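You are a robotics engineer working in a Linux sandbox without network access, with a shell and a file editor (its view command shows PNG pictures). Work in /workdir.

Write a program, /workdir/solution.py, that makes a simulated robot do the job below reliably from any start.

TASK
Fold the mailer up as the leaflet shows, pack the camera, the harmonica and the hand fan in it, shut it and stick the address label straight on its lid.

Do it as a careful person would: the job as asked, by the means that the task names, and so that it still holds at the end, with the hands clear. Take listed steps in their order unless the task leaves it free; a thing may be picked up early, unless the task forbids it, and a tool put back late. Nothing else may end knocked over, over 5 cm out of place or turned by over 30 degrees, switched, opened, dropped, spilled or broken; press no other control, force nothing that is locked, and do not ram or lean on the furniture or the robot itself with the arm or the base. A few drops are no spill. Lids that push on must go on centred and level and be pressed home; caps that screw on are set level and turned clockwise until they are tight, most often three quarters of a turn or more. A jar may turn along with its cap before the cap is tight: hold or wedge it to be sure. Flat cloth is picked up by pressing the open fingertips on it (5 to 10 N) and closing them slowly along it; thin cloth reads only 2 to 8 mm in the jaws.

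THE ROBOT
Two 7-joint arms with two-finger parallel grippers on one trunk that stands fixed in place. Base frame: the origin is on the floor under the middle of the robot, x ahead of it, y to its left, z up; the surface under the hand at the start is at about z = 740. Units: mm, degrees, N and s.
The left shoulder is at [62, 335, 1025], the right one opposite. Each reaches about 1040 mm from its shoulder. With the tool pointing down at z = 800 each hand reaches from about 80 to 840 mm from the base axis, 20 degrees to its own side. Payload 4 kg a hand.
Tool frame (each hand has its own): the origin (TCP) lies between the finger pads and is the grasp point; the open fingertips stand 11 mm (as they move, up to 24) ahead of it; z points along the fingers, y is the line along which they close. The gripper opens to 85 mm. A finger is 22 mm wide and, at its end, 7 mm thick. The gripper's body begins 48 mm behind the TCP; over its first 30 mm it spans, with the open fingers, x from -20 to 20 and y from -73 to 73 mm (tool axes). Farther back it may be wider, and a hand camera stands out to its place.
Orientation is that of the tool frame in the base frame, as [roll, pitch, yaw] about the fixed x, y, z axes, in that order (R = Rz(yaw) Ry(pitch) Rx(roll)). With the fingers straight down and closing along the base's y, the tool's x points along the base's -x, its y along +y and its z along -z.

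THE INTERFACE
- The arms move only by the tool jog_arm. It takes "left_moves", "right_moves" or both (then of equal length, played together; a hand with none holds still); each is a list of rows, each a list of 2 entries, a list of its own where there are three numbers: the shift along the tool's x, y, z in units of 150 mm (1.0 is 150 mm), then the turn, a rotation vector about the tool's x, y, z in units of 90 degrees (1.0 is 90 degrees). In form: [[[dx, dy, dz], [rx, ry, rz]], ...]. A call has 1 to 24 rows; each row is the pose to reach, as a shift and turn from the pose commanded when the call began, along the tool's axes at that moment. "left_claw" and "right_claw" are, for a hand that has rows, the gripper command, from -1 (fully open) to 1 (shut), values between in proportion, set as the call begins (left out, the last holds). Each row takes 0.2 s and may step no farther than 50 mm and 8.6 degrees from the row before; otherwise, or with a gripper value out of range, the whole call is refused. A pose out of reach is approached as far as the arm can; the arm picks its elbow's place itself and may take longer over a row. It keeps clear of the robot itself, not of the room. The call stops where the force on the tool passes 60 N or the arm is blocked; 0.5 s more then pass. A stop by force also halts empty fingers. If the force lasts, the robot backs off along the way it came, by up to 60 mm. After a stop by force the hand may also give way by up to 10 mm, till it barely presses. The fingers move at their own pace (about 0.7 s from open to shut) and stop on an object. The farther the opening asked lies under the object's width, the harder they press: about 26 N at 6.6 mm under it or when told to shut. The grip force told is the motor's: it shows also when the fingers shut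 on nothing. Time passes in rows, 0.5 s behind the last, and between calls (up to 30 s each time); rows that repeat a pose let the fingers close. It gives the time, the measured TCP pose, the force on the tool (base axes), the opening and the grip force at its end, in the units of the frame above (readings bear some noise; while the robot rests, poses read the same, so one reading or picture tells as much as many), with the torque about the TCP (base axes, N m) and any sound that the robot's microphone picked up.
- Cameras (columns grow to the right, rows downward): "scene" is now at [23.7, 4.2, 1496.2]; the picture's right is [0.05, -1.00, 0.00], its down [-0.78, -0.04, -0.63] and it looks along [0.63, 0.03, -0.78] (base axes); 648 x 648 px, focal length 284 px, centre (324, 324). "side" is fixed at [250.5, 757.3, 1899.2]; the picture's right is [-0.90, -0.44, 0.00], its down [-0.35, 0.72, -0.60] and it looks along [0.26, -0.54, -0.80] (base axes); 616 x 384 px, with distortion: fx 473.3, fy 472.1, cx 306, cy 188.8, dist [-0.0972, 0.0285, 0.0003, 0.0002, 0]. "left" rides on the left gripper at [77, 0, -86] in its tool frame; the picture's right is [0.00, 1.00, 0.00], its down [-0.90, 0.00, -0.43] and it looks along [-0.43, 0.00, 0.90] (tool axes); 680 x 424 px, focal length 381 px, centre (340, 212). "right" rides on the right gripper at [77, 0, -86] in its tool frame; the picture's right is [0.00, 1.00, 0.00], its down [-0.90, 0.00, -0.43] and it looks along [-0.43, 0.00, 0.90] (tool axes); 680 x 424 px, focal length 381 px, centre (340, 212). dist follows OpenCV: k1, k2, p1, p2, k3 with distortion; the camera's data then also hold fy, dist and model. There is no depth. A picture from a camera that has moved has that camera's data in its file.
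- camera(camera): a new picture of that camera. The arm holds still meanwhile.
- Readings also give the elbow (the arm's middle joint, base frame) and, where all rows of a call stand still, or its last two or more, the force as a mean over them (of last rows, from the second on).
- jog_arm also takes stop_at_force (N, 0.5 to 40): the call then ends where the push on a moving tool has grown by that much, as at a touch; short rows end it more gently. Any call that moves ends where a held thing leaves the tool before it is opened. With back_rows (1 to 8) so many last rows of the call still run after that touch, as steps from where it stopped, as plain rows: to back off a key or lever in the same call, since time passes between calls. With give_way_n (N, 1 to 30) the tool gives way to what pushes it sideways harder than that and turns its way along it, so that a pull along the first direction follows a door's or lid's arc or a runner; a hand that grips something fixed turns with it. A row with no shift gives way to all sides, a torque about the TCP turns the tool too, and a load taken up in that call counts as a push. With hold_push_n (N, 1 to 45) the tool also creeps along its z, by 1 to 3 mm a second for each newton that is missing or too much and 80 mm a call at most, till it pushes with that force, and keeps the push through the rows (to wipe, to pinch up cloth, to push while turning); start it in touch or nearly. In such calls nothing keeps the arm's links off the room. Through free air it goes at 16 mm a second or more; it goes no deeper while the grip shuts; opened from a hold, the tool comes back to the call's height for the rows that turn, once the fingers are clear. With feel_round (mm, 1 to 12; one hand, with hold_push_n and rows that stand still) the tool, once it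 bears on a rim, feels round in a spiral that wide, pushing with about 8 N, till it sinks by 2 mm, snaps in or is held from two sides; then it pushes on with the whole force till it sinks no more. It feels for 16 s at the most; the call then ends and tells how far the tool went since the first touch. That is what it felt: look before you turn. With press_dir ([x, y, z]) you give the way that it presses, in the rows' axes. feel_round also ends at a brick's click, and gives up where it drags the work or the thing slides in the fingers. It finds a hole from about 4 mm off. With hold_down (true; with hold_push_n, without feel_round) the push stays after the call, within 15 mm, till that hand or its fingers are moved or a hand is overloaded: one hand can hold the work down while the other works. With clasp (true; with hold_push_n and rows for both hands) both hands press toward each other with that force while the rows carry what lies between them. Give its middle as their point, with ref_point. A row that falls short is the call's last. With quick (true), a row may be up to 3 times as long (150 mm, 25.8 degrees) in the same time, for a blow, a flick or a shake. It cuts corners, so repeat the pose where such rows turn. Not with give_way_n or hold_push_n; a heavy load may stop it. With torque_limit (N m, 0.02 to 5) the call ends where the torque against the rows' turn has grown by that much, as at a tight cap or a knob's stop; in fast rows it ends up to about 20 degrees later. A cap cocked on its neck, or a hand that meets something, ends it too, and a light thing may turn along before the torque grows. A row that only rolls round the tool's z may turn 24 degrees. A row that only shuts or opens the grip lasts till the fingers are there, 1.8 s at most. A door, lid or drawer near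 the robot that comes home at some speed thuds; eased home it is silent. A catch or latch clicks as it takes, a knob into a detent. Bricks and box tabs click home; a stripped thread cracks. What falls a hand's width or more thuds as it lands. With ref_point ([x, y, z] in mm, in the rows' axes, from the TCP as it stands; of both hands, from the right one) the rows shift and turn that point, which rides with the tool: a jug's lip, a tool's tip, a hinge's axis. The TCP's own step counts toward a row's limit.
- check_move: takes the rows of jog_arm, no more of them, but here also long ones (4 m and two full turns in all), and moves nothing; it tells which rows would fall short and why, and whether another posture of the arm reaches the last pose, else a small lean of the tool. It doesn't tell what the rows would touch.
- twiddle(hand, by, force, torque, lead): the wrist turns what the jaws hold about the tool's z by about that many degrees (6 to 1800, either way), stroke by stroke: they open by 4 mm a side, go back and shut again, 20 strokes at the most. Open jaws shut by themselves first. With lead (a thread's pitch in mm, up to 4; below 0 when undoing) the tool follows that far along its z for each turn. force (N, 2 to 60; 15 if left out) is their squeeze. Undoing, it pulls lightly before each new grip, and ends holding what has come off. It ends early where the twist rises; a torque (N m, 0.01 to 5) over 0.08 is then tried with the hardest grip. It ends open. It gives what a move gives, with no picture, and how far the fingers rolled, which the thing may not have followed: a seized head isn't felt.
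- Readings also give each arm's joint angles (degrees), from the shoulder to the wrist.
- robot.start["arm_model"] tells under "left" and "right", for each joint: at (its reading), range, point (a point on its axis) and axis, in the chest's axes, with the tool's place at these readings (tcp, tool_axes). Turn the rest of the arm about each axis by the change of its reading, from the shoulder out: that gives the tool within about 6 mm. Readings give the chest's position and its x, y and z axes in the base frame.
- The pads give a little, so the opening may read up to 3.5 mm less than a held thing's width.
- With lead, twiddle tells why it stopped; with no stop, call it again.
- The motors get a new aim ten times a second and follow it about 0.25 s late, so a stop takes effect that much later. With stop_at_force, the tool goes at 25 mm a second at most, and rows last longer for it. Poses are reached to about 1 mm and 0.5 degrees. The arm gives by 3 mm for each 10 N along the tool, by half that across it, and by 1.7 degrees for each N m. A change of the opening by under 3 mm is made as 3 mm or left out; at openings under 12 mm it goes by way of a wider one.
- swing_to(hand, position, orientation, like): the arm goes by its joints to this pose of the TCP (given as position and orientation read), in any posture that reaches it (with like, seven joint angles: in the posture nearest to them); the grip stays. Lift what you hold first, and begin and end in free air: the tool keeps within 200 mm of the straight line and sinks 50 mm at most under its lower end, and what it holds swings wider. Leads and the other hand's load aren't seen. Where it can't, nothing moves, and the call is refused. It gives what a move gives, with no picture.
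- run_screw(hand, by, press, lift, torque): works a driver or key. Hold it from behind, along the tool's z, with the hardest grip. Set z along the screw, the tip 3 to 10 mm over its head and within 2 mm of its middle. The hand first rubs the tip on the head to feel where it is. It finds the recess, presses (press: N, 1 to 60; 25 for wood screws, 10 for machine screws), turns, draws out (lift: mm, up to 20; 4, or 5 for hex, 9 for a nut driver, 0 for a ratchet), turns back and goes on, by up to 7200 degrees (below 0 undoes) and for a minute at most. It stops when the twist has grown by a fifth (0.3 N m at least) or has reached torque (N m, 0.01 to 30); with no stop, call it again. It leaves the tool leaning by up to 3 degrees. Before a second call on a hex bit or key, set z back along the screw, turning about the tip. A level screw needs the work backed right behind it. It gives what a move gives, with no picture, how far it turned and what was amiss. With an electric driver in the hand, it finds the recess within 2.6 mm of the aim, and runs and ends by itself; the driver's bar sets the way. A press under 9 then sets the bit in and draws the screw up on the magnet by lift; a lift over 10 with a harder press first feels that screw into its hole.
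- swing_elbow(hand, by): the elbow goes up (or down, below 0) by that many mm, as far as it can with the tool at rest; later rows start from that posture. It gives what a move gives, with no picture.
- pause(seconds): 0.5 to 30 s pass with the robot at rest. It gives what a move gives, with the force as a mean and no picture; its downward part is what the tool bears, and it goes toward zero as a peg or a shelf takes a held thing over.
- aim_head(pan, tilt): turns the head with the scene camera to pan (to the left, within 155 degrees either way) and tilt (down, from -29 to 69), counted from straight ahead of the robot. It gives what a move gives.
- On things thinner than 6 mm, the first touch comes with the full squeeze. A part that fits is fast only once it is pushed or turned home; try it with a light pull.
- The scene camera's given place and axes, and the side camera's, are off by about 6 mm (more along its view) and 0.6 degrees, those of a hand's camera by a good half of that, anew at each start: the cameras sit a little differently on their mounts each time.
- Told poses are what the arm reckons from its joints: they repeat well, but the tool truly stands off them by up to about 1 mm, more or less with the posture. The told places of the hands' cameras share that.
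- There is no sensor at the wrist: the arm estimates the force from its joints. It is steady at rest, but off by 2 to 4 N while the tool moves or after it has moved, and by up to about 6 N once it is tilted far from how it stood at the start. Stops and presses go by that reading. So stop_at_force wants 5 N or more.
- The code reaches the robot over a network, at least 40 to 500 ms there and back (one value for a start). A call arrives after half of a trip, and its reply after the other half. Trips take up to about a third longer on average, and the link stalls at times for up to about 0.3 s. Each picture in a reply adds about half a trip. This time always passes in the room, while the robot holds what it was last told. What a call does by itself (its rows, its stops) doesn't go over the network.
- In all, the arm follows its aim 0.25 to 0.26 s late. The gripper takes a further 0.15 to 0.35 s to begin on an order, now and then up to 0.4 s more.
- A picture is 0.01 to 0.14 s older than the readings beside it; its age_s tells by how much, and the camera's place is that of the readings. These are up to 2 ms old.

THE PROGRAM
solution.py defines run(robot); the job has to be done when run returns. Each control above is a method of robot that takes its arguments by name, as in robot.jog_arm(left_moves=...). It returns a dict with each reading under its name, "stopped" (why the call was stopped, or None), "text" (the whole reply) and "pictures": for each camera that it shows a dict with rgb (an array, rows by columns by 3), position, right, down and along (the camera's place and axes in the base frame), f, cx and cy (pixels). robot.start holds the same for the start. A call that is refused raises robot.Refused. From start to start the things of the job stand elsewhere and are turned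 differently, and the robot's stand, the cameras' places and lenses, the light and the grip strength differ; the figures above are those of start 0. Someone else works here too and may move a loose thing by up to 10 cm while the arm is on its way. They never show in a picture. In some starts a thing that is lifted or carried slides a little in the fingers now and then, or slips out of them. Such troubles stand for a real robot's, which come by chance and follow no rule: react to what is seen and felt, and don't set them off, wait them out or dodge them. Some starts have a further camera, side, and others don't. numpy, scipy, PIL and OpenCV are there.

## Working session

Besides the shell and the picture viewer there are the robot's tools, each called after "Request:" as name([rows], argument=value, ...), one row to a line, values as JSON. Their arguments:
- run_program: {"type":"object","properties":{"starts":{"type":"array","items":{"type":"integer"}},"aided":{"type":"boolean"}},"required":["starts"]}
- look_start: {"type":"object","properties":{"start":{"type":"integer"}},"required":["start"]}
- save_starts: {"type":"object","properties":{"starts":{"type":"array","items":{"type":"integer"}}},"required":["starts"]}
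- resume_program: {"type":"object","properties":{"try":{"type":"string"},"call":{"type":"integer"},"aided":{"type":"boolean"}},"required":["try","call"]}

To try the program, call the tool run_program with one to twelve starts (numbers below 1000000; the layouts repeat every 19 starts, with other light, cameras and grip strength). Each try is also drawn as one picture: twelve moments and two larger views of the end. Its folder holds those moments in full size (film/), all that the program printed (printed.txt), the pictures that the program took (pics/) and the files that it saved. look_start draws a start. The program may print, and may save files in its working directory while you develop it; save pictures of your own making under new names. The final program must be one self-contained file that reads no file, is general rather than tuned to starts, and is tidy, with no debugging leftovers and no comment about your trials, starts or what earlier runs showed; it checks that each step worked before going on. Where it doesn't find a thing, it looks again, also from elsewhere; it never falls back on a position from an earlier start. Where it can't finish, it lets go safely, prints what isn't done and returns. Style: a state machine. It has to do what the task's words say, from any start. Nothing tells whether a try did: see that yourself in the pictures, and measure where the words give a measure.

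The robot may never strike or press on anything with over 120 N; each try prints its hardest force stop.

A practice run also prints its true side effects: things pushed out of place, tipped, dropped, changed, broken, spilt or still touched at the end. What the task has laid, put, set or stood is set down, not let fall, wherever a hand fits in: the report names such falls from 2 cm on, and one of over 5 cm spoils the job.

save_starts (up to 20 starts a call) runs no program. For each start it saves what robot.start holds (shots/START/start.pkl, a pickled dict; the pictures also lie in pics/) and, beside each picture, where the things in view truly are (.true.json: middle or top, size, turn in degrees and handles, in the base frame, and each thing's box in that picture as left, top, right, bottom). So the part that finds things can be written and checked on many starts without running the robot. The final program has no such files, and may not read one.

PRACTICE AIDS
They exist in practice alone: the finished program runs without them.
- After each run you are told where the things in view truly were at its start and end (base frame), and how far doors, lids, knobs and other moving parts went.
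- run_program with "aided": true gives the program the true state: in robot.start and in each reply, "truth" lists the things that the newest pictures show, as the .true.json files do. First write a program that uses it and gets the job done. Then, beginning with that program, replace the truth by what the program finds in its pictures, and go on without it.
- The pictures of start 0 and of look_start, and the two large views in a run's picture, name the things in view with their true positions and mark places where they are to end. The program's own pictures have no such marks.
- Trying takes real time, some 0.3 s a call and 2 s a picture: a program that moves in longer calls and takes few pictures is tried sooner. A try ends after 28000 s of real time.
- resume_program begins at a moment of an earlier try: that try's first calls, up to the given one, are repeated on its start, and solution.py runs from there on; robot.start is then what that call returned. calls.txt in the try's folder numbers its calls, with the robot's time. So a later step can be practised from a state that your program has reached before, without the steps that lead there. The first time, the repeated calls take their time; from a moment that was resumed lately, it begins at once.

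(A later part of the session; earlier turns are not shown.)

```bash
cd /workdir && sed -n '331,$p' src/e_job.py
```

```text
        else:
            self.hold_front(-side, lean=38)
            if self.holding.get(side) == "lid":
                arms.go(side, *(pinch_lid(self.box(side), back=90, lid=lid) for lid in (-20, -27, -34, -41, -34, -26, -20)))
                self.let_go(side, 60)
        self.look({"lid": -12.0, "back": 90.0})
        self.roll_in(side)
        self.look({("outer", side): 90.0, ("top", side): 90.0, ("inner", side): 90.0})
        require(min(self.mailer[panel, side] for panel in ("outer", "top", "inner")) > 70, "an inner wall is not locked")
        self.mailer.update({(panel, side): 90.0 for panel in ("outer", "top", "inner", "front_ear", "back_ear")})

    def roll_in(self, side):
        arms, box = self.arms, self.box(side)

        def behind(bend):
            spot = outside("inner", -20, 179.2 + np.interp(bend, [0, 90], [49, 46]), outer=91, top=bend / 2, inner=bend / 2)
            lean, toward = np.interp(bend, [20, 60], [17, 8]), np.interp(bend, [20, 60], [115, 180])
            return box.pose(spot[0], 0, lean, toward, (0, -35.3, tip_reach(56)))

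        def astride(opening, rock, depth):
            toward = 180 + math.degrees(math.atan2(rock, 8))
            return box.pose((-20, 105, 70), 0, math.hypot(8, rock), toward, (0, opening / 2, tip_reach(opening) - depth))

        start = behind_side(box, min(33, self.mailer["outer", side] - 9))
        arms.travel({side: backed(start, 50)}, 150, {side: 0})
        arms.go(side, start, step=25)
        arms.go(side, *(behind_side(box, angle) for angle in range(40, 91, 5)),
                *(behind_side(box, 90, yaw) for yaw in range(82, -1, -8)))
        arms.grip(side, 56)
        arms.go(side, *(behind(bend) for bend in range(30, 91, 10)), step=8)
        for bend, outer in ((14, 112), (28, 107), (40, 105.5), (52, 105.5)):
            radius = np.interp(bend, [0, 90], [42, 33])
            v, z = 96.3 - radius * cos(bend) - 1.5 * sin(bend), 72.1 - radius * sin(bend) + 1.5 * cos(bend)
            opening = outer - v
            arms.go(side, box.pose((-20, v, z), 0, 8, 180, (0, -opening / 2, tip_reach(opening))), grip=opening, step=4)
            require(arms.force(side)[2] < 22, "an inner wall jams")
        arms.go(side, astride(39, 5, 40), grip=39, step=4, swing=3)
        arms.go(side, astride(28, 5, 38), grip=28, step=1)
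        clicks = arms.clicks
        for opening in (18, 14, 14):
            arms.go(side, astride(opening, 5, 35), grip=opening, step=1)
            arms.go(side, astride(opening, 24, 26), step=1.5, swing=2)
            arms.go(side, astride(opening, opening - 11, 40), step=1, swing=1.3)
            if arms.clicks >= clicks + 2:
                break
        arms.grip(side, 40)
        arms.back_off(side, 70)

    def seat_walls(self):
        """Squares the box to the robot and presses the tops of both side walls home."""
        arms = self.arms
        self.hold_front(LEFT)
        self.slide(LEFT, closing_spot(self.spot, self.label))
        self.let_go(LEFT)
        self.look()
        for side in HAND:
            above, near, down = (self.box(side).pose((0, 99, z), 0, 0, 90) for z in (120, 76, 61))
            arms.travel({side: above}, 120, {side: 0})
            arms.go(side, near, step=20)
            arms.go(side, down, step=4)
            arms.go(side, above)
            self.park(side)
        self.look({"lid": -15.0})

    # ---- packing

    def pick(self, name):
        """Grips an item with the right hand, following it if it is moved, and gives the pose of that grip."""
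        arms, eyes, width = self.arms, self.eyes, ITEMS[name][1]
        item = self.items.get(name)
        for _ in range(5):
            item = item or self.search(lambda view: eyes.find_item(view, name), [RIGHT], self.items.get(name))
            require(item, f"the {name} was not found")
            position, axes = raised(gripping(item, width), 120)
            arms.travel({RIGHT: (position + 40 * axes[:, 0], axes)}, 130, {RIGHT: 85})
            self.items[name], item = item, eyes.find_item(self.table_view(RIGHT), name)
            if item and apart(item, self.items[name], 180) < 15:
                break
        else:
            raise Trouble(f"the {name} does not stay where it was seen")
        self.items[name], grasp = item, gripping(item, width)
        arms.go(RIGHT, raised(grasp, 60), raised(grasp, 32), grip=min(85, width + 36))
        require(not arms.go(RIGHT, grasp, step=10, stop_at_force=14), f"the fingers came down on the {name}")
        self.holding[RIGHT] = name
        require(abs(arms.grip(RIGHT, 0) - width) < 6, f"the {name} is not in the fingers")
        return grasp

    def set_down(self, name, pose, margin):
        """Lowers an item till it bears, at about that pose, and opens the fingers by a margin."""
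        arms = self.arms
        arms.go(RIGHT, raised(pose, 14), step=20, carrying=True)
        arms.go(RIGHT, raised(pose, -6), step=4, carrying=True, stop_at_force=7)
        require(abs(arms.opening(RIGHT) - ITEMS[name][1]) < 6, f"the {name} slipped from the fingers")
        require(arms.pose(RIGHT)[0][2] < pose[0][2] + 8, f"the {name} does not go all the way down")
        arms.grip(RIGHT, arms.opening(RIGHT) + margin)
        del self.holding[RIGHT]

    def pack(self, name):
        """Carries an item in over the right wall, in front of the lid's wing, and sets it down in its place."""
        arms, box, reach = self.arms, self.box(RIGHT), tip_reach(ITEMS[name][1])
        position, axes = self.pick(name)
        u, v, rest, yaw = PACKING[name]
        lean, clearance = math.degrees(math.atan2(axes[2, 0], -axes[2, 2])), position[2] + reach * axes[2, 2] - TABLE

        def at(u, v, z):
            return box.pose((u, -v, z + clearance), yaw, lean, yaw, (0, 0, reach))

        gate, above = at(u - 45, -250, 105), [at(u - 20, v, 105), at(u, v, 80)]
        arms.lift(RIGHT, 50, carrying=True)
        arms.travel({RIGHT: gate}, 80, carrying=True)
        arms.go(RIGHT, *above, carrying=True)
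        self.set_down(name, at(u, v, rest), 9)
        arms.go(RIGHT, *above[::-1], gate)
        self.look()

    # ---- shutting

    def hold_flap(self, side):
        """Pinches the tuck flap, stands the lid upright by it and presses the box on the table."""
        if self.holding.get(side) == "tuck flap":
            return
        arms = self.arms
        if -side in self.holding:
            self.let_go(-side, 60)
            self.park(-side, height=300)
            self.look({"lid": -8.0})
        box, lid, flap = self.box(side), self.mailer["lid"], self.mailer["flap"]
        arms.travel({side: pinch_flap(box, lid, flap, depth=-15)}, 300, {side: 70})
        arms.go(side, pinch_flap(box, lid, flap), step=15)
        self.pinch(side, "tuck flap")
        arms.go(side, *(pinch_flap(box, lid * share, flap * share) for share in np.linspace(1, 0, 4)))
        for _ in range(4):
            arms.lift(side, -2)
            if arms.force(side)[2] > 8:
                break
        self.mailer.update(lid=0.0, flap=0.0)

    def fold_wing(self, side):
        """Folds that side's wing far over, so that it springs back to square."""
        arms = self.arms
        self.hold_flap(-side)
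        box = self.box(side)

        def push(angle, gap=0):
            return box.touch(outside("wing", 208, 137, back=90, wing=angle), 25, 60, np.interp(angle, [40, 165], [85, 125]), gap)

        arms.travel({side: backed(push(0, 16), 45)}, 150, {side: 0})
        arms.go(side, push(0, 16), step=20)
        arms.go(side, *(push(angle) for angle in range(0, 171, 10)))
        arms.wait(2)
        arms.go(side, *(push(angle) for angle in range(160, 60, -10)))
        arms.back_off(side, 80)
        self.look({("wing", side): 95.0})
        require(self.mailer["wing", side] > 84, "a wing does not stay in")

    def fold_flap(self):
        side = next(iter(self.holding), RIGHT)
        self.hold_flap(side)
        box = self.box(side)
        self.arms.go(side, *(pinch_flap(box, -flap / 5, flap) for flap in [*range(0, 101, 10), *range(90, 45, -10)]))
        self.let_go(side, 40)
        self.park(side, height=300)
        self.look({"flap": 45.0, "lid": -10.0})
        require(self.mailer["flap"] > 25, "the tuck flap does not stay folded")

    def shut_lid(self):
        """The open left hand spans flap and lid and leads them in, against a right finger behind the back wall."""
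        arms, box, opening = self.arms, self.box(), 68
        near_tip = (0, opening / 2, tip_reach(opening))
        lid, flap = self.mailer["lid"], self.mailer["flap"]

        def stop(gap):
            return self.box(RIGHT).touch(outside("back", 112, 0, back=90), 90, 60, 62, gap)

        def span(lid, flap, radius=47, gap=0):
            spot, normal = outside("flap", 257.3 + radius, 0, back=90, lid=lid, flap=flap)
            spot = spot + gap * normal
            on_lid, lid_normal = outside("lid", 200, 0, back=90, lid=lid)
            clear = (lean for lean in range(40) if (spot + opening * np.array([cos(lean), 0, sin(lean)]) - on_lid) @ lid_normal > 0)
            return box.pose(spot, 90, next(clear, 0) if lid > 35 else 0, 180, near_tip)

        def on_top(z, u=-75):
            return box.pose((u, 0, z), 90, 0, 180, near_tip)

        arms.travel({RIGHT: backed(stop(25), 170)}, 120, {RIGHT: 0})
        arms.go(RIGHT, stop(25))
        arms.travel({LEFT: span(lid, flap, 40, 25)}, 290, {LEFT: opening})
        arms.go(LEFT, span(lid, flap, 40), step=10)
        arms.go(LEFT, *(span(*key) for key in np.linspace((lid, flap, 40), (25, 62, 45), 9)))
        arms.go(RIGHT, stop(6), stop(-1), step=6)
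        arms.go(LEFT, *(span(*key) for key in np.linspace((25, 62), (45, 95), 9)))
        arms.go(LEFT, *(span(*key) for key in np.linspace((45, 95), (52, 115), 6)))
        arms.go(LEFT, span(56, 114), span(60, 112), span(64, 110))
        arms.go(LEFT, span(68, 107, 39), span(72, 104, 31), span(76, 101, 23))
        arms.go(LEFT, on_top(88, -70), on_top(80), on_top(70), step=3)
        arms.move({LEFT: [on_top(90)], RIGHT: [stop(25)]}, step=4)
        arms.move({LEFT: [on_top(180)], RIGHT: [backed(stop(25), 150)]})
        self.look({"lid": 90.0, "flap": 90.0})
        require(self.mailer["lid"] > 79 and self.mailer["flap"] > 70, "the lid does not stay shut")

    # ---- labelling

    def peel_label(self):
        """Pinches the label's free edge, folds it upright and peels the label off its feeder from there."""
        arms, eyes = self.arms, self.eyes
        for _ in range(4):
            point = Frame.of(self.label).place((-60, 0, FEEDER_TOP + 110))
            arms.travel({LEFT: over(LEFT, point, 0, 85)}, 200, {LEFT: 85})
            seen = eyes.find_label(eyes.view("left")) or self.search(eyes.find_label, [LEFT], self.label)
            require(seen, "the label was not found")
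            moved, self.label = apart(seen, self.label), seen
            if moved < 15:
                break
        feeder = Frame.of(self.label)
        slant = peeling_slant(feeder)

        def at(middle, tab):
            point = (15 - 30 * cos(middle) - 22 * cos(tab), 24, FEEDER_TOP + 30 * sin(middle) + 22 * sin(tab))
            return pinch_tab(feeder, point, tab, slant)

        arms.travel({LEFT: backed(at(0, 2), 55)}, 170, {LEFT: 22})
        require(not arms.go(LEFT, at(0, 2), step=12, stop_at_force=8), "the fingers met the feeder")
        arms.grip(LEFT, 0)
        self.holding[LEFT] = "label"
        arms.go(LEFT, *(at(0, tab) for tab in range(10, 91, 10)))
        arms.go(LEFT, *(at(middle, 90) for middle in (5, 10, 20, 35, 50, 65, 80, 90)), step=3)
        arms.go(LEFT, raised(at(90, 90), 70), step=3)
        arms.go(LEFT, pinch_tab(self.box(), (10, 24, 200), 90, slant), step=25)
        hold = {"along": 37.0, "across": 24.0, "slant": slant}
        self.park(RIGHT)
        self.hold, found = eyes.fit([eyes.view("right"), eyes.view("scene")], "label", held_label_shape(arms.pose(LEFT)),
                                    hold, {"along": 5, "across": 5, "slant": 6})
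        require(found > 0.3, "the label is not in the fingers")

    def stick_label(self):
        """Lays the label on the lid from its far edge on, and presses it down all over."""
        arms, box, hold = self.arms, self.box(), self.hold
        length = hold["along"] + LABEL[0] / 2

        def leaning(angle, slope):
            """The label leans on its far edge at an angle, with the pinched part at a slope."""
            point = (LABEL[0] / 2 - length * cos(angle), hold["across"], LID_TOP + length * sin(angle))
            return pinch_tab(box, point, slope, hold["slant"])

        def dab(z):
            return self.box(RIGHT).pose((40, 5, LID_TOP + z), 0, 25, 80)

        arms.go(LEFT, raised(leaning(56, 46), 25), step=15)
        arms.wait(1)
        arms.go(LEFT, leaning(56, 46), leaning(47, 42), leaning(37, 39), step=3)
        arms.travel({RIGHT: dab(45)}, 150, {RIGHT: 0})
        arms.go(RIGHT, dab(20), step=5)
        arms.grip(LEFT, 12)
        arms.go(RIGHT, dab(1), step=3)
        del self.holding[LEFT]
        arms.back_off(LEFT, 60, step=6)
        self.park(LEFT, height=200)
        arms.go(RIGHT, dab(30), step=10)
        for u in (31, 10, -10, -31):
            spots = [self.box(RIGHT).pose((u, v, LID_TOP + z)) for v in (-40, -14, 14, 40) for z in (12, 3, -4, -4, 12)]
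            arms.go(RIGHT, *spots)
        arms.lift(RIGHT, 60)
        self.look({"lid": 90.0})
        views = [self.eyes.view(camera) for camera in CAMERAS]
        place = {name: self.mailer[name] for name in ("x", "y", "yaw")}
        self.label, found = self.eyes.fit(views, "label", block_shape(*LABEL, LID_TOP, LID_TOP), place, {"x": 15, "y": 15, "yaw": 8})
        require(found > 0.3, "the label is not flat on the lid")
        require(abs(self.label["yaw"] - place["yaw"]) < 6, "the label is not straight")

    # ---- trouble

    def recover(self):
        """Lets go of everything, draws the hands clear and looks at the mailer anew."""
        arms = self.arms
        for side in HAND:
            arms.aim[side] = arms.pose(side)
            if self.holding.pop(side, "base") != "base":
                arms.grip(side, min(85, arms.opening(side) + 30))
            arms.back_off(side, 70, step=20)
        if self.mailer:
            self.park(*HAND, height=300)
            self.look({name: self.mailer[name] for name in FOLDS})


def gripping(item, width):
    """The right hand's pose with its fingertips at both sides of an item, just off the table."""
    yaw = wrap(item["yaw"] + 55, 180) - 55
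    pose = over(RIGHT, np.array([item["x"], item["y"], TABLE + 50]), yaw, width)
    return raised(pose, 3 - 50 + np.abs(pose[1][2, :2]) @ [11, width / 2 + 7])


def peeling_slant(feeder):
    """The slant of the fingers on the label that leaves the left wrist the most room."""
    def cramped(slant):
        wrists = [wrist_of(pinch_tab(feeder, (-37, 24, FEEDER_TOP), slope, slant)) for slope in (0, 90)]
        spans = [np.linalg.norm(wrist - shoulder_of(LEFT)) for wrist in wrists]
        return max(0, max(spans) - 700) + max(0, 300 - min(spans)) + 0.1 * slant
    return min(range(100, 150, 4), key=cramped)


# Each state's action, what it is applied to, and the state that follows once its check is passed.
STATES = {
    "find the things": (Job.survey, (), "make room"),
    "make room": (Job.make_room, (), "raise the front wall"),
    "raise the front wall": (Job.raise_front, (), "raise the back wall"),
    "raise the back wall": (Job.raise_back, (), "set the front wall upright"),
    "set the front wall upright": (Job.set_front, (), "fold the right ears in"),
    "fold the right ears in": (Job.fold_ears, (RIGHT,), "fold the left ears in"),
    "fold the left ears in": (Job.fold_ears, (LEFT,), "raise the left wall"),
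    "raise the left wall": (Job.raise_side, (LEFT,), "raise the right wall"),
    "raise the right wall": (Job.raise_side, (RIGHT,), "lock the left wall"),
    "lock the left wall": (Job.lock_side, (LEFT,), "lock the right wall"),
    "lock the right wall": (Job.lock_side, (RIGHT,), "press the walls home"),
    "press the walls home": (Job.seat_walls, (), "pack the camera"),
    "pack the camera": (Job.pack, ("camera",), "pack the harmonica"),
    "pack the harmonica": (Job.pack, ("harmonica",), "pack the hand fan"),
    "pack the hand fan": (Job.pack, ("hand fan",), "fold the right wing"),
    "fold the right wing": (Job.fold_wing, (RIGHT,), "fold the left wing"),
    "fold the left wing": (Job.fold_wing, (LEFT,), "fold the tuck flap"),
    "fold the tuck flap": (Job.fold_flap, (), "shut the lid"),
    "shut the lid": (Job.shut_lid, (), "peel the label"),
    "peel the label": (Job.peel_label, (), "stick the label on"),
    "stick the label on": (Job.stick_label, (), None),
}
TRIES = 3


def run(robot):
    job, state, failures = Job(robot), next(iter(STATES)), Counter()
    while state:
        action, arguments, following = STATES[state]
        try:
            action(job, *arguments)
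            state = following
        except Trouble as trouble:
            failures[state] += 1
            try:
                job.recover()
            except Trouble:
                failures[state] += 1
            if failures[state] >= TRIES:
                undone = list(STATES)[list(STATES).index(state):]
                print(f"Stopped because {trouble}. Not done: {', '.join(undone)}.")
                return
```

```bash
cd /workdir && cat dev/b.py && ls dev && cat dev/hooks.py 2>/dev/null | head -150; cat dev/dry_all.py dev/mock.py dev/dry.py dev/t_plan.py
```

```text
"""python3 dev/b.py [run state-prefix [nth]] [stop=state]  : dev build"""
import sys,glob,pickle,base64,zlib,os
a=[x for x in sys.argv[1:] if '=' not in x]; o=dict(x.split('=') for x in sys.argv[1:] if '=' in x)
src='\n'.join(open(f).read().rstrip('\n')+'\n\n' for f in sorted(glob.glob('/workdir/src/*.py'))).rstrip('\n')+'\n'
if a==['final']: open('/workdir/solution.py','w').write(src); sys.exit()
extra=''
if a:
    d=glob.glob(f'/workdir/runs/{a[0]}*')[0]
    C=[c for c in (pickle.load(open(f,'rb')) for f in sorted(glob.glob(d+'/ck_*.pkl'))) if c['state'].startswith(a[1])]
    c=C[int(a[2]) if len(a)>2 else 0]; print('resume',os.path.basename(d),'call',c['calls'],c['state'])
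    extra+='RESUME=%r\n'%base64.b64encode(zlib.compress(pickle.dumps(c)))
extra+='TRIES=%s\n'%o.get('tries',3)
if o.get('tries')=='1': extra+='Job.recover=lambda s:None\n'
if 'stop' in o: extra+='STOP=%r\n'%o['stop']
open('/workdir/solution.py','w').write(src+open('/workdir/dev/hooks.py').read()+'\n'+extra+open('/workdir/dev/hooks2.py').read())
b.py
b.sh
clear.py
dbg.py
dry.py
dry_all.py
e1.py
e2.py
e3.py
e4.py
e5.py
e6.py
e7.py
edge0.py
geo.py
hooks.py
hooks2.py
kin.py
last.sh
lay.py
layouts.py
lg.py
lib0.py
mock.py
mont.py
motion.py
off.py
r.py
r_full.py
r_pack.py
s1.py
s2.py
s3.py
t_blank.py
t_cal.py
t_grid.py
t_item.py
t_items.py
t_lab.py
t_plan.py

# ---- development hooks
import json,pickle
MOCK='MOCK' in globals()
LOG=None if MOCK else open('log.jsonl','w')
SH={'mailer ':'','left ':'L','right ':'R','front ':'f','back ':'b','inner wall':'in','outer wall':'out','wall top':'top','lid wing':'wing','tuck flap':'tuck'}
KEY={'mailer front wall':'front','mailer back wall':'back','mailer lid':'lid','mailer tuck flap':'flap'}
for _s,_n in HAND.items():
    for _k,_v in {'front ear':'front_ear','back ear':'back_ear','lid wing':'wing','outer wall':'outer','wall top':'top','inner wall':'inner'}.items(): KEY[f'mailer {_n} {_k}']=(_v,_s)
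TRUE={}; CALLS=[0]
_call=Arms.call
def _logged(self,control,**k):
    r=_call(self,control,**k); CALLS[0]+=1
    if control!='camera': TRUE.clear()
    TRUE.update({t['name']:t for t in r.get('truth',[])})
    if LOG:
        LOG.write(json.dumps({'n':CALLS[0],'control':control,'camera':k.get('camera'),**{a:b for a,b in r.items() if a not in('pictures','arm_model','text')},'heard':re.findall(r"heard:.*",r['text']),'short':re.findall(r".*short by.*",r['text']),
            'pos':r['pictures'][k['camera']]['position'] if control=='camera' else None},default=lambda o:o.tolist())+'\n'); LOG.flush()
    return r
Arms.call=_logged
def short(k): return k if isinstance(k,str) else 'RL'[k[1]>0]+k[0].replace('_ear','E').replace('front','f').replace('back','b')
def compare(m):
    o=[]
    if 'mailer' in TRUE:
        t=TRUE['mailer']; o.append('err %.0f %.0f %.0f'%(m['x']-t['centre'][0],m['y']-t['centre'][1],wrap(m['yaw']-t['yaw']-90)))
    for k in FOLDS:
        t=[TRUE[n]['now'] for n in KEY if KEY[n]==k and n in TRUE]
        if t and abs(t[0]-m[k])>3: o.append('%s=%.0f(%.0f)'%(short(k),m[k],t[0]))
        elif abs(m[k])>4 and abs(m[k]-90)>4: o.append('%s=%.0f'%(short(k),m[k]))
    return '[%.0f %.0f %.1f] '%(m['x'],m['y'],m['yaw'])+' '.join(o)
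exec(open('/workdir/dev/dry.py').read().split("if __name__")[0])
import json
S=json.load(open('/workdir/v/spots.json'))
for s in sys.argv[1:]:
    p=S[s]; out,low,t=dry(int(s),(p['x'],p['y']),yaw=p['yaw']); print(s,list(p.values()))
    for d in out.values():
        for k in list(d):
            if (k=='hands' and d[k]>=18) or ('body low' in k and d[k]>=0) or ('near (' in k and d[k]>=3): del d[k]
    show(out)
"""Dry run: echoes poses, reports reach / clearance problems."""
import sys,pickle,numpy as np,math
sys.path.insert(0,'/workdir/dev')
from kin import Arm
from scipy.spatial.transform import Rotation as Rot
from scipy.spatial import cKDTree
def reach(w): return math.sqrt(57.5**2-(w/2-5.7)**2)-33
def cloud(W):
    t=reach(W); P=[]
    for z,hw,hx in [(t,W/2+7.3,11),(t-9,W/2+7.3,11),(t-18,W/2+7.3,11),(t-34,W/2+20,13),(t-50,W/2+32-W/12,14),(-48,50+W*.27,20),(-64,62+W*.13,20),(-78,58+W*.17,20)]:
        P+=[(x,y,z) for x in (-hx,hx) for y in ([-hw,hw,-W/2,W/2] if z>-20 else np.linspace(-hw,hw,7))]
    for z in range(-50,-320,-20):
        r=37 if z>-140 else 46
        P+=[(r*math.cos(a),r*math.sin(a),z) for a in np.arange(0,6.28,.52)]
    P+=[(x,y,z) for x in (55,78,100) for y in (-21,21) for z in (-115,-80)]
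    P+=[(85,y,z) for y in (-45,0,45) for z in (-150,-175,-200)]
    return np.array(P)
class Mock:
    class Refused(Exception): pass
    def __init__(s,start=18,quiet=False):
        s.start=pickle.load(open(f'/workdir/shots/{start}/start.pkl','rb')); s.t=0; s.arm={h:Arm(h) for h in ('left','right')}
        s.p={h:np.array(s.start[h+'_position']) for h in s.arm}; s.R={h:Rot.from_euler('xyz',s.start[h+'_orientation'],degrees=True).as_matrix() for h in s.arm}
        s.q={h:np.radians(s.start[h+'_joint angles']) for h in s.arm}; s.W={h:85 for h in s.arm}; s.log=[]; s.quiet=quiet; s.obst=[]
    def reply(s):
        r={'t':s.t,'stopped':None,'text':'','pictures':{c:None for c in ('scene','left','right','side')},'truth':[]}
        for h in s.arm:
            r.update({h+'_position':s.p[h],h+'_orientation':Rot.from_matrix(s.R[h]).as_euler('xyz',degrees=True),h+'_contact_force':[0,0,0],h+'_moment':[0,0,0],h+'_grip_width':s.W[h],h+'_gripper_force':0,h+'_joint angles':np.degrees(s.q[h])})
        return r
    def camera(s,camera): return s.reply()
    def pause(s,seconds): s.t+=seconds; return s.reply()
    def aim_head(s,**k): return s.reply()
    def swing_to(s,hand,position,orientation,like=None):
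        s.p[hand]=np.array(position); s.R[hand]=Rot.from_euler('xyz',orientation,degrees=True).as_matrix()
        s.q[hand]=s.arm[hand].ik(s.p[hand],s.R[hand],np.radians(like))[0]; return s.reply()
    def jog_arm(s,**k):
        base={h:(s.p[h].copy(),s.R[h].copy()) for h in s.arm}; bad={}
        def flag(key,val,worse=max): bad[key]=round(worse(val,bad.get(key,val)))
        for h in s.arm:
            if h+'_claw' in k: s.W[h]=(1-k[h+'_claw'])*42.5
        n=len(k.get('left_moves') or k['right_moves']); assert n<=24
        for i in range(n):
            for h in s.arm:
                if h+'_moves' not in k: continue
                d,r=k[h+'_moves'][i]; p=base[h][0]+base[h][1]@np.array(d)*150; R=base[h][1]@Rot.from_rotvec(np.array(r)*90,degrees=True).as_matrix()
                assert np.linalg.norm(p-s.p[h])<50.01 and Rot.from_matrix(R.T@s.R[h]).magnitude()<np.radians(8.61)
                s.p[h],s.R[h]=p,R
                w=p-309.5*R[:,2]; sp=np.linalg.norm(w-[62,335 if h=='left' else -335,1025])
                if sp<262: flag(h+' near',sp,min)
                if sp>712: flag(h+' far',sp)
                if w[0]<175 and abs(w[1])<400 and w[2]<1150: flag(h+' chest x',w[0],min)
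                s.q[h],e=s.arm[h].ik(p,R,s.q[h],25)
                if e>3: flag(h+' ik '+str(np.where(np.minimum(s.q[h]-s.arm[h].lo,s.arm[h].hi-s.q[h])<.01)[0]+1),e)
                if abs(s.q[h][5])<np.radians(8): flag(h+' wrist straight',abs(np.degrees(s.q[h][5])),min)
            C={h:s.p[h]+cloud(s.W[h])@s.R[h].T for h in s.arm}
            d=cKDTree(C['left']).query(C['right'])[0].min()
            if d<22: flag('hands',d,min)
            for h in s.arm:
                if h+'_moves' not in k: continue
                z=C[h][24:,2].min()-740
                if z<8: flag(h+' body low',z,min)
                for name,f in s.obst:
                    c=f(C[h])
                    if c<8: flag(h+' '+name,c,min)
        s.t+=n*.2+.5
        if bad:
            s.log.append(bad)
            if not s.quiet: print('   !!',bad)
        return s.reply()
if __name__=='__main__':
    ns={'MOCK':1}; src=open('/workdir/solution.py').read()
    src+='''
def tr(a,tag='',joints=False): print(tag,end='; ')
_tb=[None]
def true_box(a): return BOX
def locate(a): return BOX
'''
    exec(src,ns); ns['BOX']=ns['Frame'](*map(float,sys.argv[1].split(',')))
    m=Mock(); a=ns['Arms'](m); ns['home'](a); m.start=m.reply(); ns['run'](m); print('t',m.t)
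"""python3 dev/dry.py layout [x,y] : dry run of the whole job with stub eyes"""
import sys,os
sys.path.insert(0,'/workdir/dev')
import mock; from mock import Mock,cloud
from layouts import things,EDGE
MOCK=1
for f in ('a_base','b_arms','c_eyes','d_poses','e_job'): exec(open(f'/workdir/src/{f}.py').read())
src=open('/workdir/dev/clear.py').read(); exec(src[src.index('def grid'):src.index('GR=')]); exec(src[src.index('def sdf'):src.index('def clearance')])
GR={k:grid(cv2.convexHull(np.array([(u,s*v) for u,v in o for s in ((1,) if k in PAIRED else (1,-1))],'f4'))[:,0],6) for k,o in OUTLINES.items() if k!='top'}
def panels(m):
    return {(k,s):Frame.of(m,s).place(folded(k,g,{n:m[(n,s) if n in PAIRED else n] for n in CREASES})) for k,g in GR.items() for s in (HAND if k in PAIRED else [1])}
def dry(layout,spot=None,only=None,check=True,start=None,yaw=0,quiet=False):
    T=things(layout); m=Mock(layout,quiet=True); m.start['text']=''; job=Job(m); out={}; low=[]
    P=lambda n,o=0:{'x':T[n]['centre'][0],'y':T[n]['centre'][1],'yaw':T[n]['yaw']+o}
    blank={**dict.fromkeys(FOLDS,0.0),**P('mailer',90)}; label=P('address label',90)
    e=job.eyes; e.view=lambda c:None; job.table_view=lambda s:None; e.find_blank=lambda v:dict(blank); e.calibrate=lambda v,b:(b,1); e.find_label=lambda v:label
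    e.follow=lambda v,b,w:(b,1); e.find_item=lambda v,n:P(n); e.fit=lambda v,k,s,t,sp:(t,1); e.bare_table=lambda *a:map_points(0)[...,0]>EDGE[layout]
    globals()['choose_spot']=lambda *a:{'x':spot[0],'y':spot[1],'yaw':yaw}
    if start: blank.update(start)
    job.arms.opening=lambda s:(ITEMS[state[9:]][1] if state.startswith('pack') else ITEMS[job.holding[s]][1] if state=='make room' else 3) if m.W[HAND[s]]<1 else m.W[HAND[s]]
    def flag(k,v,worse=min):
        d=out.setdefault(state,{}); d[k]=worse(v,d.get(k,v))
    travel=job.arms.travel
    def checked(goals,height,grips=None,**k):
        if job.mailer and check:
            Q=panels(job.mailer)
            for s,g in goals.items():
                way=job.arms.steps(s,job.arms.route(s,g,height),12,4); W=(grips or {}).get(s,m.W[HAND[s]])
                for i,(p,R) in enumerate(way):
                    if min(np.linalg.norm(p-way[0][0]),np.linalg.norm(p-g[0]))<15: continue
                    for key,q in Q.items():
                        d=sdf((q-p)@R,W).min()
                        if d<8: flag(f'{HAND[s]} near {key}',round(d))
        travel(goals,height,grips,**k)
    job.arms.travel=checked
    F=Frame.of(label)
    def feeder(C):
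        if job.mailer and job.mailer['x']==spot[0] and job.mailer['y']==spot[1]: low.append(np.c_[Frame.of(job.mailer).local(C[C[:,2]<TABLE+79]),np.full((C[:,2]<TABLE+79).sum(),list(STATES).index(state))])
        if state=='peel the label': return 99
        d=np.abs(F.local(C)-[38,0,0])-[59,60,75]; return (np.linalg.norm(np.maximum(d,0),axis=1)+np.minimum(d.max(1),0)).min()
    m.obst=[('feeder',feeder)]
    for state,(action,args,_) in STATES.items():
        n=len(m.log)
        try: action(job,*args)
        except Trouble as t: flag('TROUBLE '+str(t),0)
        for b in m.log[n:]:
            for k,v in b.items(): flag(k,v,max if 'far' in k or 'ik' in k else min)
        if state==only: break
    return out,np.vstack(low) if low else None,m.t
def show(out,skip=('wrist straight',)):
    for s,d in out.items():
        d={k:v for k,v in d.items() if not any(x in k for x in skip)}
        if d: print('  ',s,':',', '.join(f'{k} {v}' for k,v in d.items()))
if __name__=='__main__':
    out,low,t=dry(int(sys.argv[1]),(sp:=tuple(map(float,sys.argv[2].split(',')))),yaw=sp[2]); show(out,()); print('t',t)
    for i in np.unique(low[:,3]):
        L=low[(low[:,3]==i)&(low[:,1]>130)]
        if len(L): print(list(STATES)[int(i)],cv2.approxPolyDP(cv2.convexHull(L[:,:2].astype('f4')),8,True)[:,0].round().astype(int).tolist())
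exec(open('/workdir/dev/dry.py').read().split("if __name__")[0])
import time,json
from PIL import Image
FOOT=[850,800,770,800,800,785,935,777,730,777,800,833,840,950,907,893,890,835,840]
ims=[]; S={}
for s in range(19):
    T=things(s); P=lambda n,o=0:{'x':T[n]['centre'][0],'y':T[n]['centre'][1],'yaw':T[n]['yaw']+o}
    blank={**dict.fromkeys(FOLDS,0.0),**P('mailer',90)}; label=P('address label',90)
    X=map_points(0); bare=(X[...,0]>EDGE[s])&(X[...,0]<FOOT[s])
    parts=[block_shape(*ITEMS[n][:2],0,0)(P(n))[0] for n in ITEMS]+[Frame.of(label).place(cuboid(118,120,0,0)+[38,0,0])]
    parts=[np.vstack([p,p+(p-[20,0,740])*h/750*[1,1,0]]) for p,h in zip(parts,(20,20,20,80))]
    bare&=cover(MAP_SIZE,[map_cells(p) for p in parts[3:]])==0; items={n:P(n) for n in ITEMS}
    t=time.time(); spot=choose_spot(bare,blank,label,items); S[s]=spot
    print(s,list(spot.values()),'feeder %.0f'%room_by_feeder(label,Frame.of(spot).place(along_outline(LOW_HAND))),[(n,free_place(bare,blank,spot,items,n).tolist()) for n in in_the_way(items,blank,spot)],end=' | ')
    im=np.dstack([bare*120]*3).astype('u1')
    im[...,0]+=(cover(MAP_SIZE,[map_cells(p) for p in mailer_shape({**blank,**spot})])*130).astype('u1')
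    im[...,2]+=(cover(MAP_SIZE,[map_cells(p) for p in mailer_shape(blank)])*90).astype('u1')
    im[...,1]+=(cover(MAP_SIZE,[map_cells(Frame.of(spot).place(along_outline(LOW_HAND)))])*90).astype('u1')
    im=np.ascontiguousarray(im[::-1,::-1][40:230,50:345]); cv2.putText(im,str(s),(5,20),0,.7,(255,255,0),2); ims.append(im)
ims.append(ims[0]*0); Image.fromarray(np.vstack([np.hstack(ims[i:i+4]) for i in range(0,20,4)])).save('/workdir/v/a.png'); json.dump(S,open('/workdir/v/spots.json','w')); print(time.time()-t)
```

```bash
cd /workdir && cat dev/lg.py dev/off.py; ls; ls runs | tail -5; nproc; df -h . | tail -1
```

```text
"""python3 dev/lg.py run from to : log in the mailer's frame"""
import sys,json,glob,pickle
MOCK=1
for f in ('a_base','b_arms'): exec(open(f'/workdir/src/{f}.py').read())
exec(open('/workdir/dev/hooks.py').read())
d=glob.glob(f'/workdir/runs/{sys.argv[1]}*')[0]; a,b=int(sys.argv[2]),int(sys.argv[3]); want=sys.argv[4].split(',') if len(sys.argv)>4 else None
m=None; prev={}; R_={}
for l in open(d+'/log.jsonl'):
    e=json.loads(l)
    if e['control']=='look': m={(k if isinstance(k,str) else tuple(k)):v for k,v in e['after']}; continue
    if m is None and e['n']>=a:
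        m=[c['job']['mailer'] for c in (pickle.load(open(f,'rb')) for f in sorted(glob.glob(d+'/ck_*.pkl'))) if c['calls']<e['n']][-1]
    o=[]; R_.update(e); e={**R_,'truth':e.get('truth',[])}
    if 'left_position' not in e or 'right_position' not in e: continue
    for s,h in HAND.items():
        p=np.array(e[h+'_position']); R=Rotation.from_euler('xyz',e[h+'_orientation'],degrees=True).as_matrix(); w=e[h+'_grip_width']; f=np.array(e[h+'_contact_force'])
        if m and (h not in prev or np.abs(prev[h]-np.r_[p,w,f]).max()>1.5):
            B=Frame.of(m); o.append('%s(%.0f %.0f %.0f) w%.1f f(%.0f %.0f %.0f)'%(h[0].upper(),*B.local(p+R[:,2]*tip_reach(min(w,85))),w,*(f@B.axes)))
        prev[h]=np.r_[p,w,f]
    if not a<=e['n']<=b or e['control']=='camera': continue
    T={t['name']:t for t in e.get('truth',[])}
    if 'mailer' in T and m: o.append('M(%.0f %.0f %.0f %.0f)'%(*Frame.of(m).local(T['mailer']['centre']),wrap(T['mailer']['yaw']+90-m['yaw'])))
    o+=['%s=%.0f'%(short(KEY[n]),t['now']) for n,t in T.items() if n in KEY and (not want or short(KEY[n]) in want)]
    o+=['%s(%.0f %.0f %.0f %.0f)'%(n,*Frame.of(m).local(t['centre']),wrap(t['yaw']-m['yaw'])) for n,t in T.items() if want and n in want and n not in KEY]
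    print(e['n'],e['control'][:3],*o,*e['heard'],e['stopped'] or '',*e['short'])
    if e['n']>=b: break
import sys,pickle,time,glob,json,os
from PIL import Image
MOCK=1
for f in ('a_base','b_arms','c_eyes'): exec(open(f'/workdir/src/{f}.py').read())
exec(open('/workdir/dev/hooks.py').read())
def pic(f):
    d=json.load(open(f[:-4]+'.json')); d['rgb']=np.array(Image.open(f).convert('RGB')); return d
def load(run):
    """pictures that the program took, each with the log entry of its call"""
    d=glob.glob(f'/workdir/runs/{run}')[0]; L=[json.loads(l) for l in open(d+'/log.jsonl')]
    R={}
    for e in L:
        R.update({k:v for k,v in e.items() if k[:5] in('left_','right')}); e.update(R)
    cams=[e for e in L if e['control']=='camera']; F=[f for f in sorted(glob.glob(d+'/pics/*.png'),key=lambda f:int(os.path.basename(f).split('_')[0])) if '/000_' not in f]
    F=[f for f in F if os.path.exists(f[:-4]+'.json')]
    for e,f in zip(cams,F[-len(cams):]): e['file']=f; assert e['camera'] in f,(f,e['camera'])
    return cams,L
def view(e): v=View(e['camera'],pic(e['file'])); v.rgb=pic(e['file'])['rgb']; return v
def draw(eyes,v,parts,k=1,kind='card'):
    im=cv2.resize(v.rgb,None,fx=k,fy=k,interpolation=cv2.INTER_CUBIC)
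    P=[v.project(p,eyes.mounts) for p in parts]; w,n=v.rim_points(P)
    if len(w):
        p=w@np.vstack(P); g=v.rim_gaps(kind,p,n,5)
        for q,gg in zip(p,g): cv2.circle(im,tuple(np.rint((q+.5)*k-.5).astype(int).tolist()),1,(255,0,0) if not np.isfinite(gg) else (255,255,0) if abs(gg)>1.5 else (0,0,255),-1)
    return im
def sheet(ims,cols=2,out='/workdir/v/a.png'):
    h=max(i.shape[0] for i in ims); w=max(i.shape[1] for i in ims); W=np.zeros((h*((len(ims)+cols-1)//cols),w*cols,3),np.uint8)
    for j,i in enumerate(ims): W[j//cols*h:j//cols*h+i.shape[0],j%cols*w:j%cols*w+i.shape[1]]=i
    Image.fromarray(W).save(out)
CENT={'mailer':(0,0),'mailer back wall':(98.6,0),'mailer front wall':(-98.1,0),'mailer lid':(195.4,0),'mailer tuck flap':(288.6,0)}
for sd,sg in (('left',1),('right',-1)):
    for n,(u,v) in {'back ear':(97.2,128.9),'front ear':(-97.2,128.9),'inner wall':(0,213.2),'lid wing':(196,118.4),'outer wall':(0,137.9),'wall top':(0,175.9)}.items(): CENT[f'mailer {sd} {n}']=(u,sg*v)
def true_flat(T):
    flat=[t for n,t in T.items() if n in CENT and t['centre'][2]<742.5]
    A=np.array([CENT[t['name']] for t in flat],float); c=np.array([t['centre'][:2] for t in flat],float)
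    za=(A-A.mean(0))@[1,1j]; zc=(c-c.mean(0))@[1,1j]; w=(zc*za.conj()).sum(); w/=abs(w)
    o=c.mean(0)@[1,1j]-w*(A.mean(0)@[1,1j])
    return o.real,o.imag,np.degrees(np.angle(w))
def calibrated(cams):
    V=[view(e) for e in cams[:5]]; e=Eyes(None); m=e.find_blank(V[0]); m,q=e.calibrate(V,m); return e,m,q,V

def checkpoint(run,n):
    C=[pickle.load(open(f,'rb')) for f in sorted(glob.glob(f'/workdir/runs/{run}/ck_*.pkl'))]
    c=[c for c in C if c['calls']<=n][-1]; e=Eyes(None); e.mounts=c['mounts']; return e,c['job']
def hand_of(e,h): return np.array(e[h+'_position']),Rotation.from_euler('xyz',e[h+'_orientation'],degrees=True).as_matrix()
def seen(eyes,e):
    v=view(e)
    if e['camera']!='scene': v.hide(eyes.silhouette(v,finger_shape(hand_of(e,e['camera']),e[e['camera']+'_grip_width'])))
    return v
def as_dict(pairs): return {(k if isinstance(k,str) else tuple(k)):v for k,v in pairs}
dev
pics
runs
shots
solution.py
src
start0
tools_dump.py
v
066_start18
067_start18
068_start18
069_start18
070_start18
2
/dev/vda        252G  2.1G   80G   3% /
```

```bash
cd /workdir && cat dev/hooks2.py; python3 dev/b.py tries=1
```

```text
# ---- development hooks on the job
import base64,zlib,traceback,time
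RESUME=globals().get('RESUME'); STOP=globals().get('STOP')
_look=Job.look
def _seen(self,expected=None,hands=None):
    before=dict(self.mailer); _look(self,expected,hands)
    if LOG: LOG.write(json.dumps({'n':CALLS[0],'control':'look','before':[[k,v] for k,v in before.items()],'expected':[[k,v] for k,v in (expected or {}).items()],'after':[[k,v] for k,v in self.mailer.items()]})+'\n')
    print('  #%d'%CALLS[0],compare(self.mailer))
Job.look=_seen
def _snapshot(job):
    return dict(job={k:v for k,v in vars(job).items() if k not in('arms','eyes')},mounts=job.eyes.mounts,aim=job.arms.aim,calls=CALLS[0])
def _wrapped(state,action):
    def f(job,*a):
        print('%s #%d t%.0f'%(state,CALLS[0],job.arms.reading['t']))
        pickle.dump({**_snapshot(job),'state':state},open('ck_%04d.pkl'%CALLS[0],'wb'))
        if state==STOP: raise SystemExit
        try: return action(job,*a)
        except Trouble as t: print('  TROUBLE #%d'%CALLS[0],t); FAILS.append('%s: %s'%(state,str(t)[:70])); raise
    return f
FAILS=[]
for _k,_v in list(STATES.items()): STATES[_k]=(_wrapped(_k,_v[0]),*_v[1:])
_init=Job.__init__
def _resumed(self,robot):
    _init(self,robot)
    if RESUME:
        d=pickle.loads(zlib.decompress(base64.b64decode(RESUME)))
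        vars(self).update(d['job']); self.eyes.mounts=d['mounts']; self.arms.aim=d['aim']; CALLS[0]=d['calls']
        for k in list(STATES):
            if k==d['state']: break
            STATES[k]=STATES.pop(k)
Job.__init__=_resumed
_run=run
def run(robot):
    import builtins,io
    out=open('out.txt','w'); p=builtins.print; last=[]
    def quiet(*a,**k): p(*a,**k,file=out); out.flush(); last.append(' '.join(map(str,a)))
    globals()['print']=quiet
    try: _run(robot)
    except SystemExit: pass
    except Exception: quiet(traceback.format_exc()[-700:])
    p('\n'.join(l[:130] if l.startswith('Stopped') else l for l in last[-2:])[-800:]); p('FAILS',FAILS)
```

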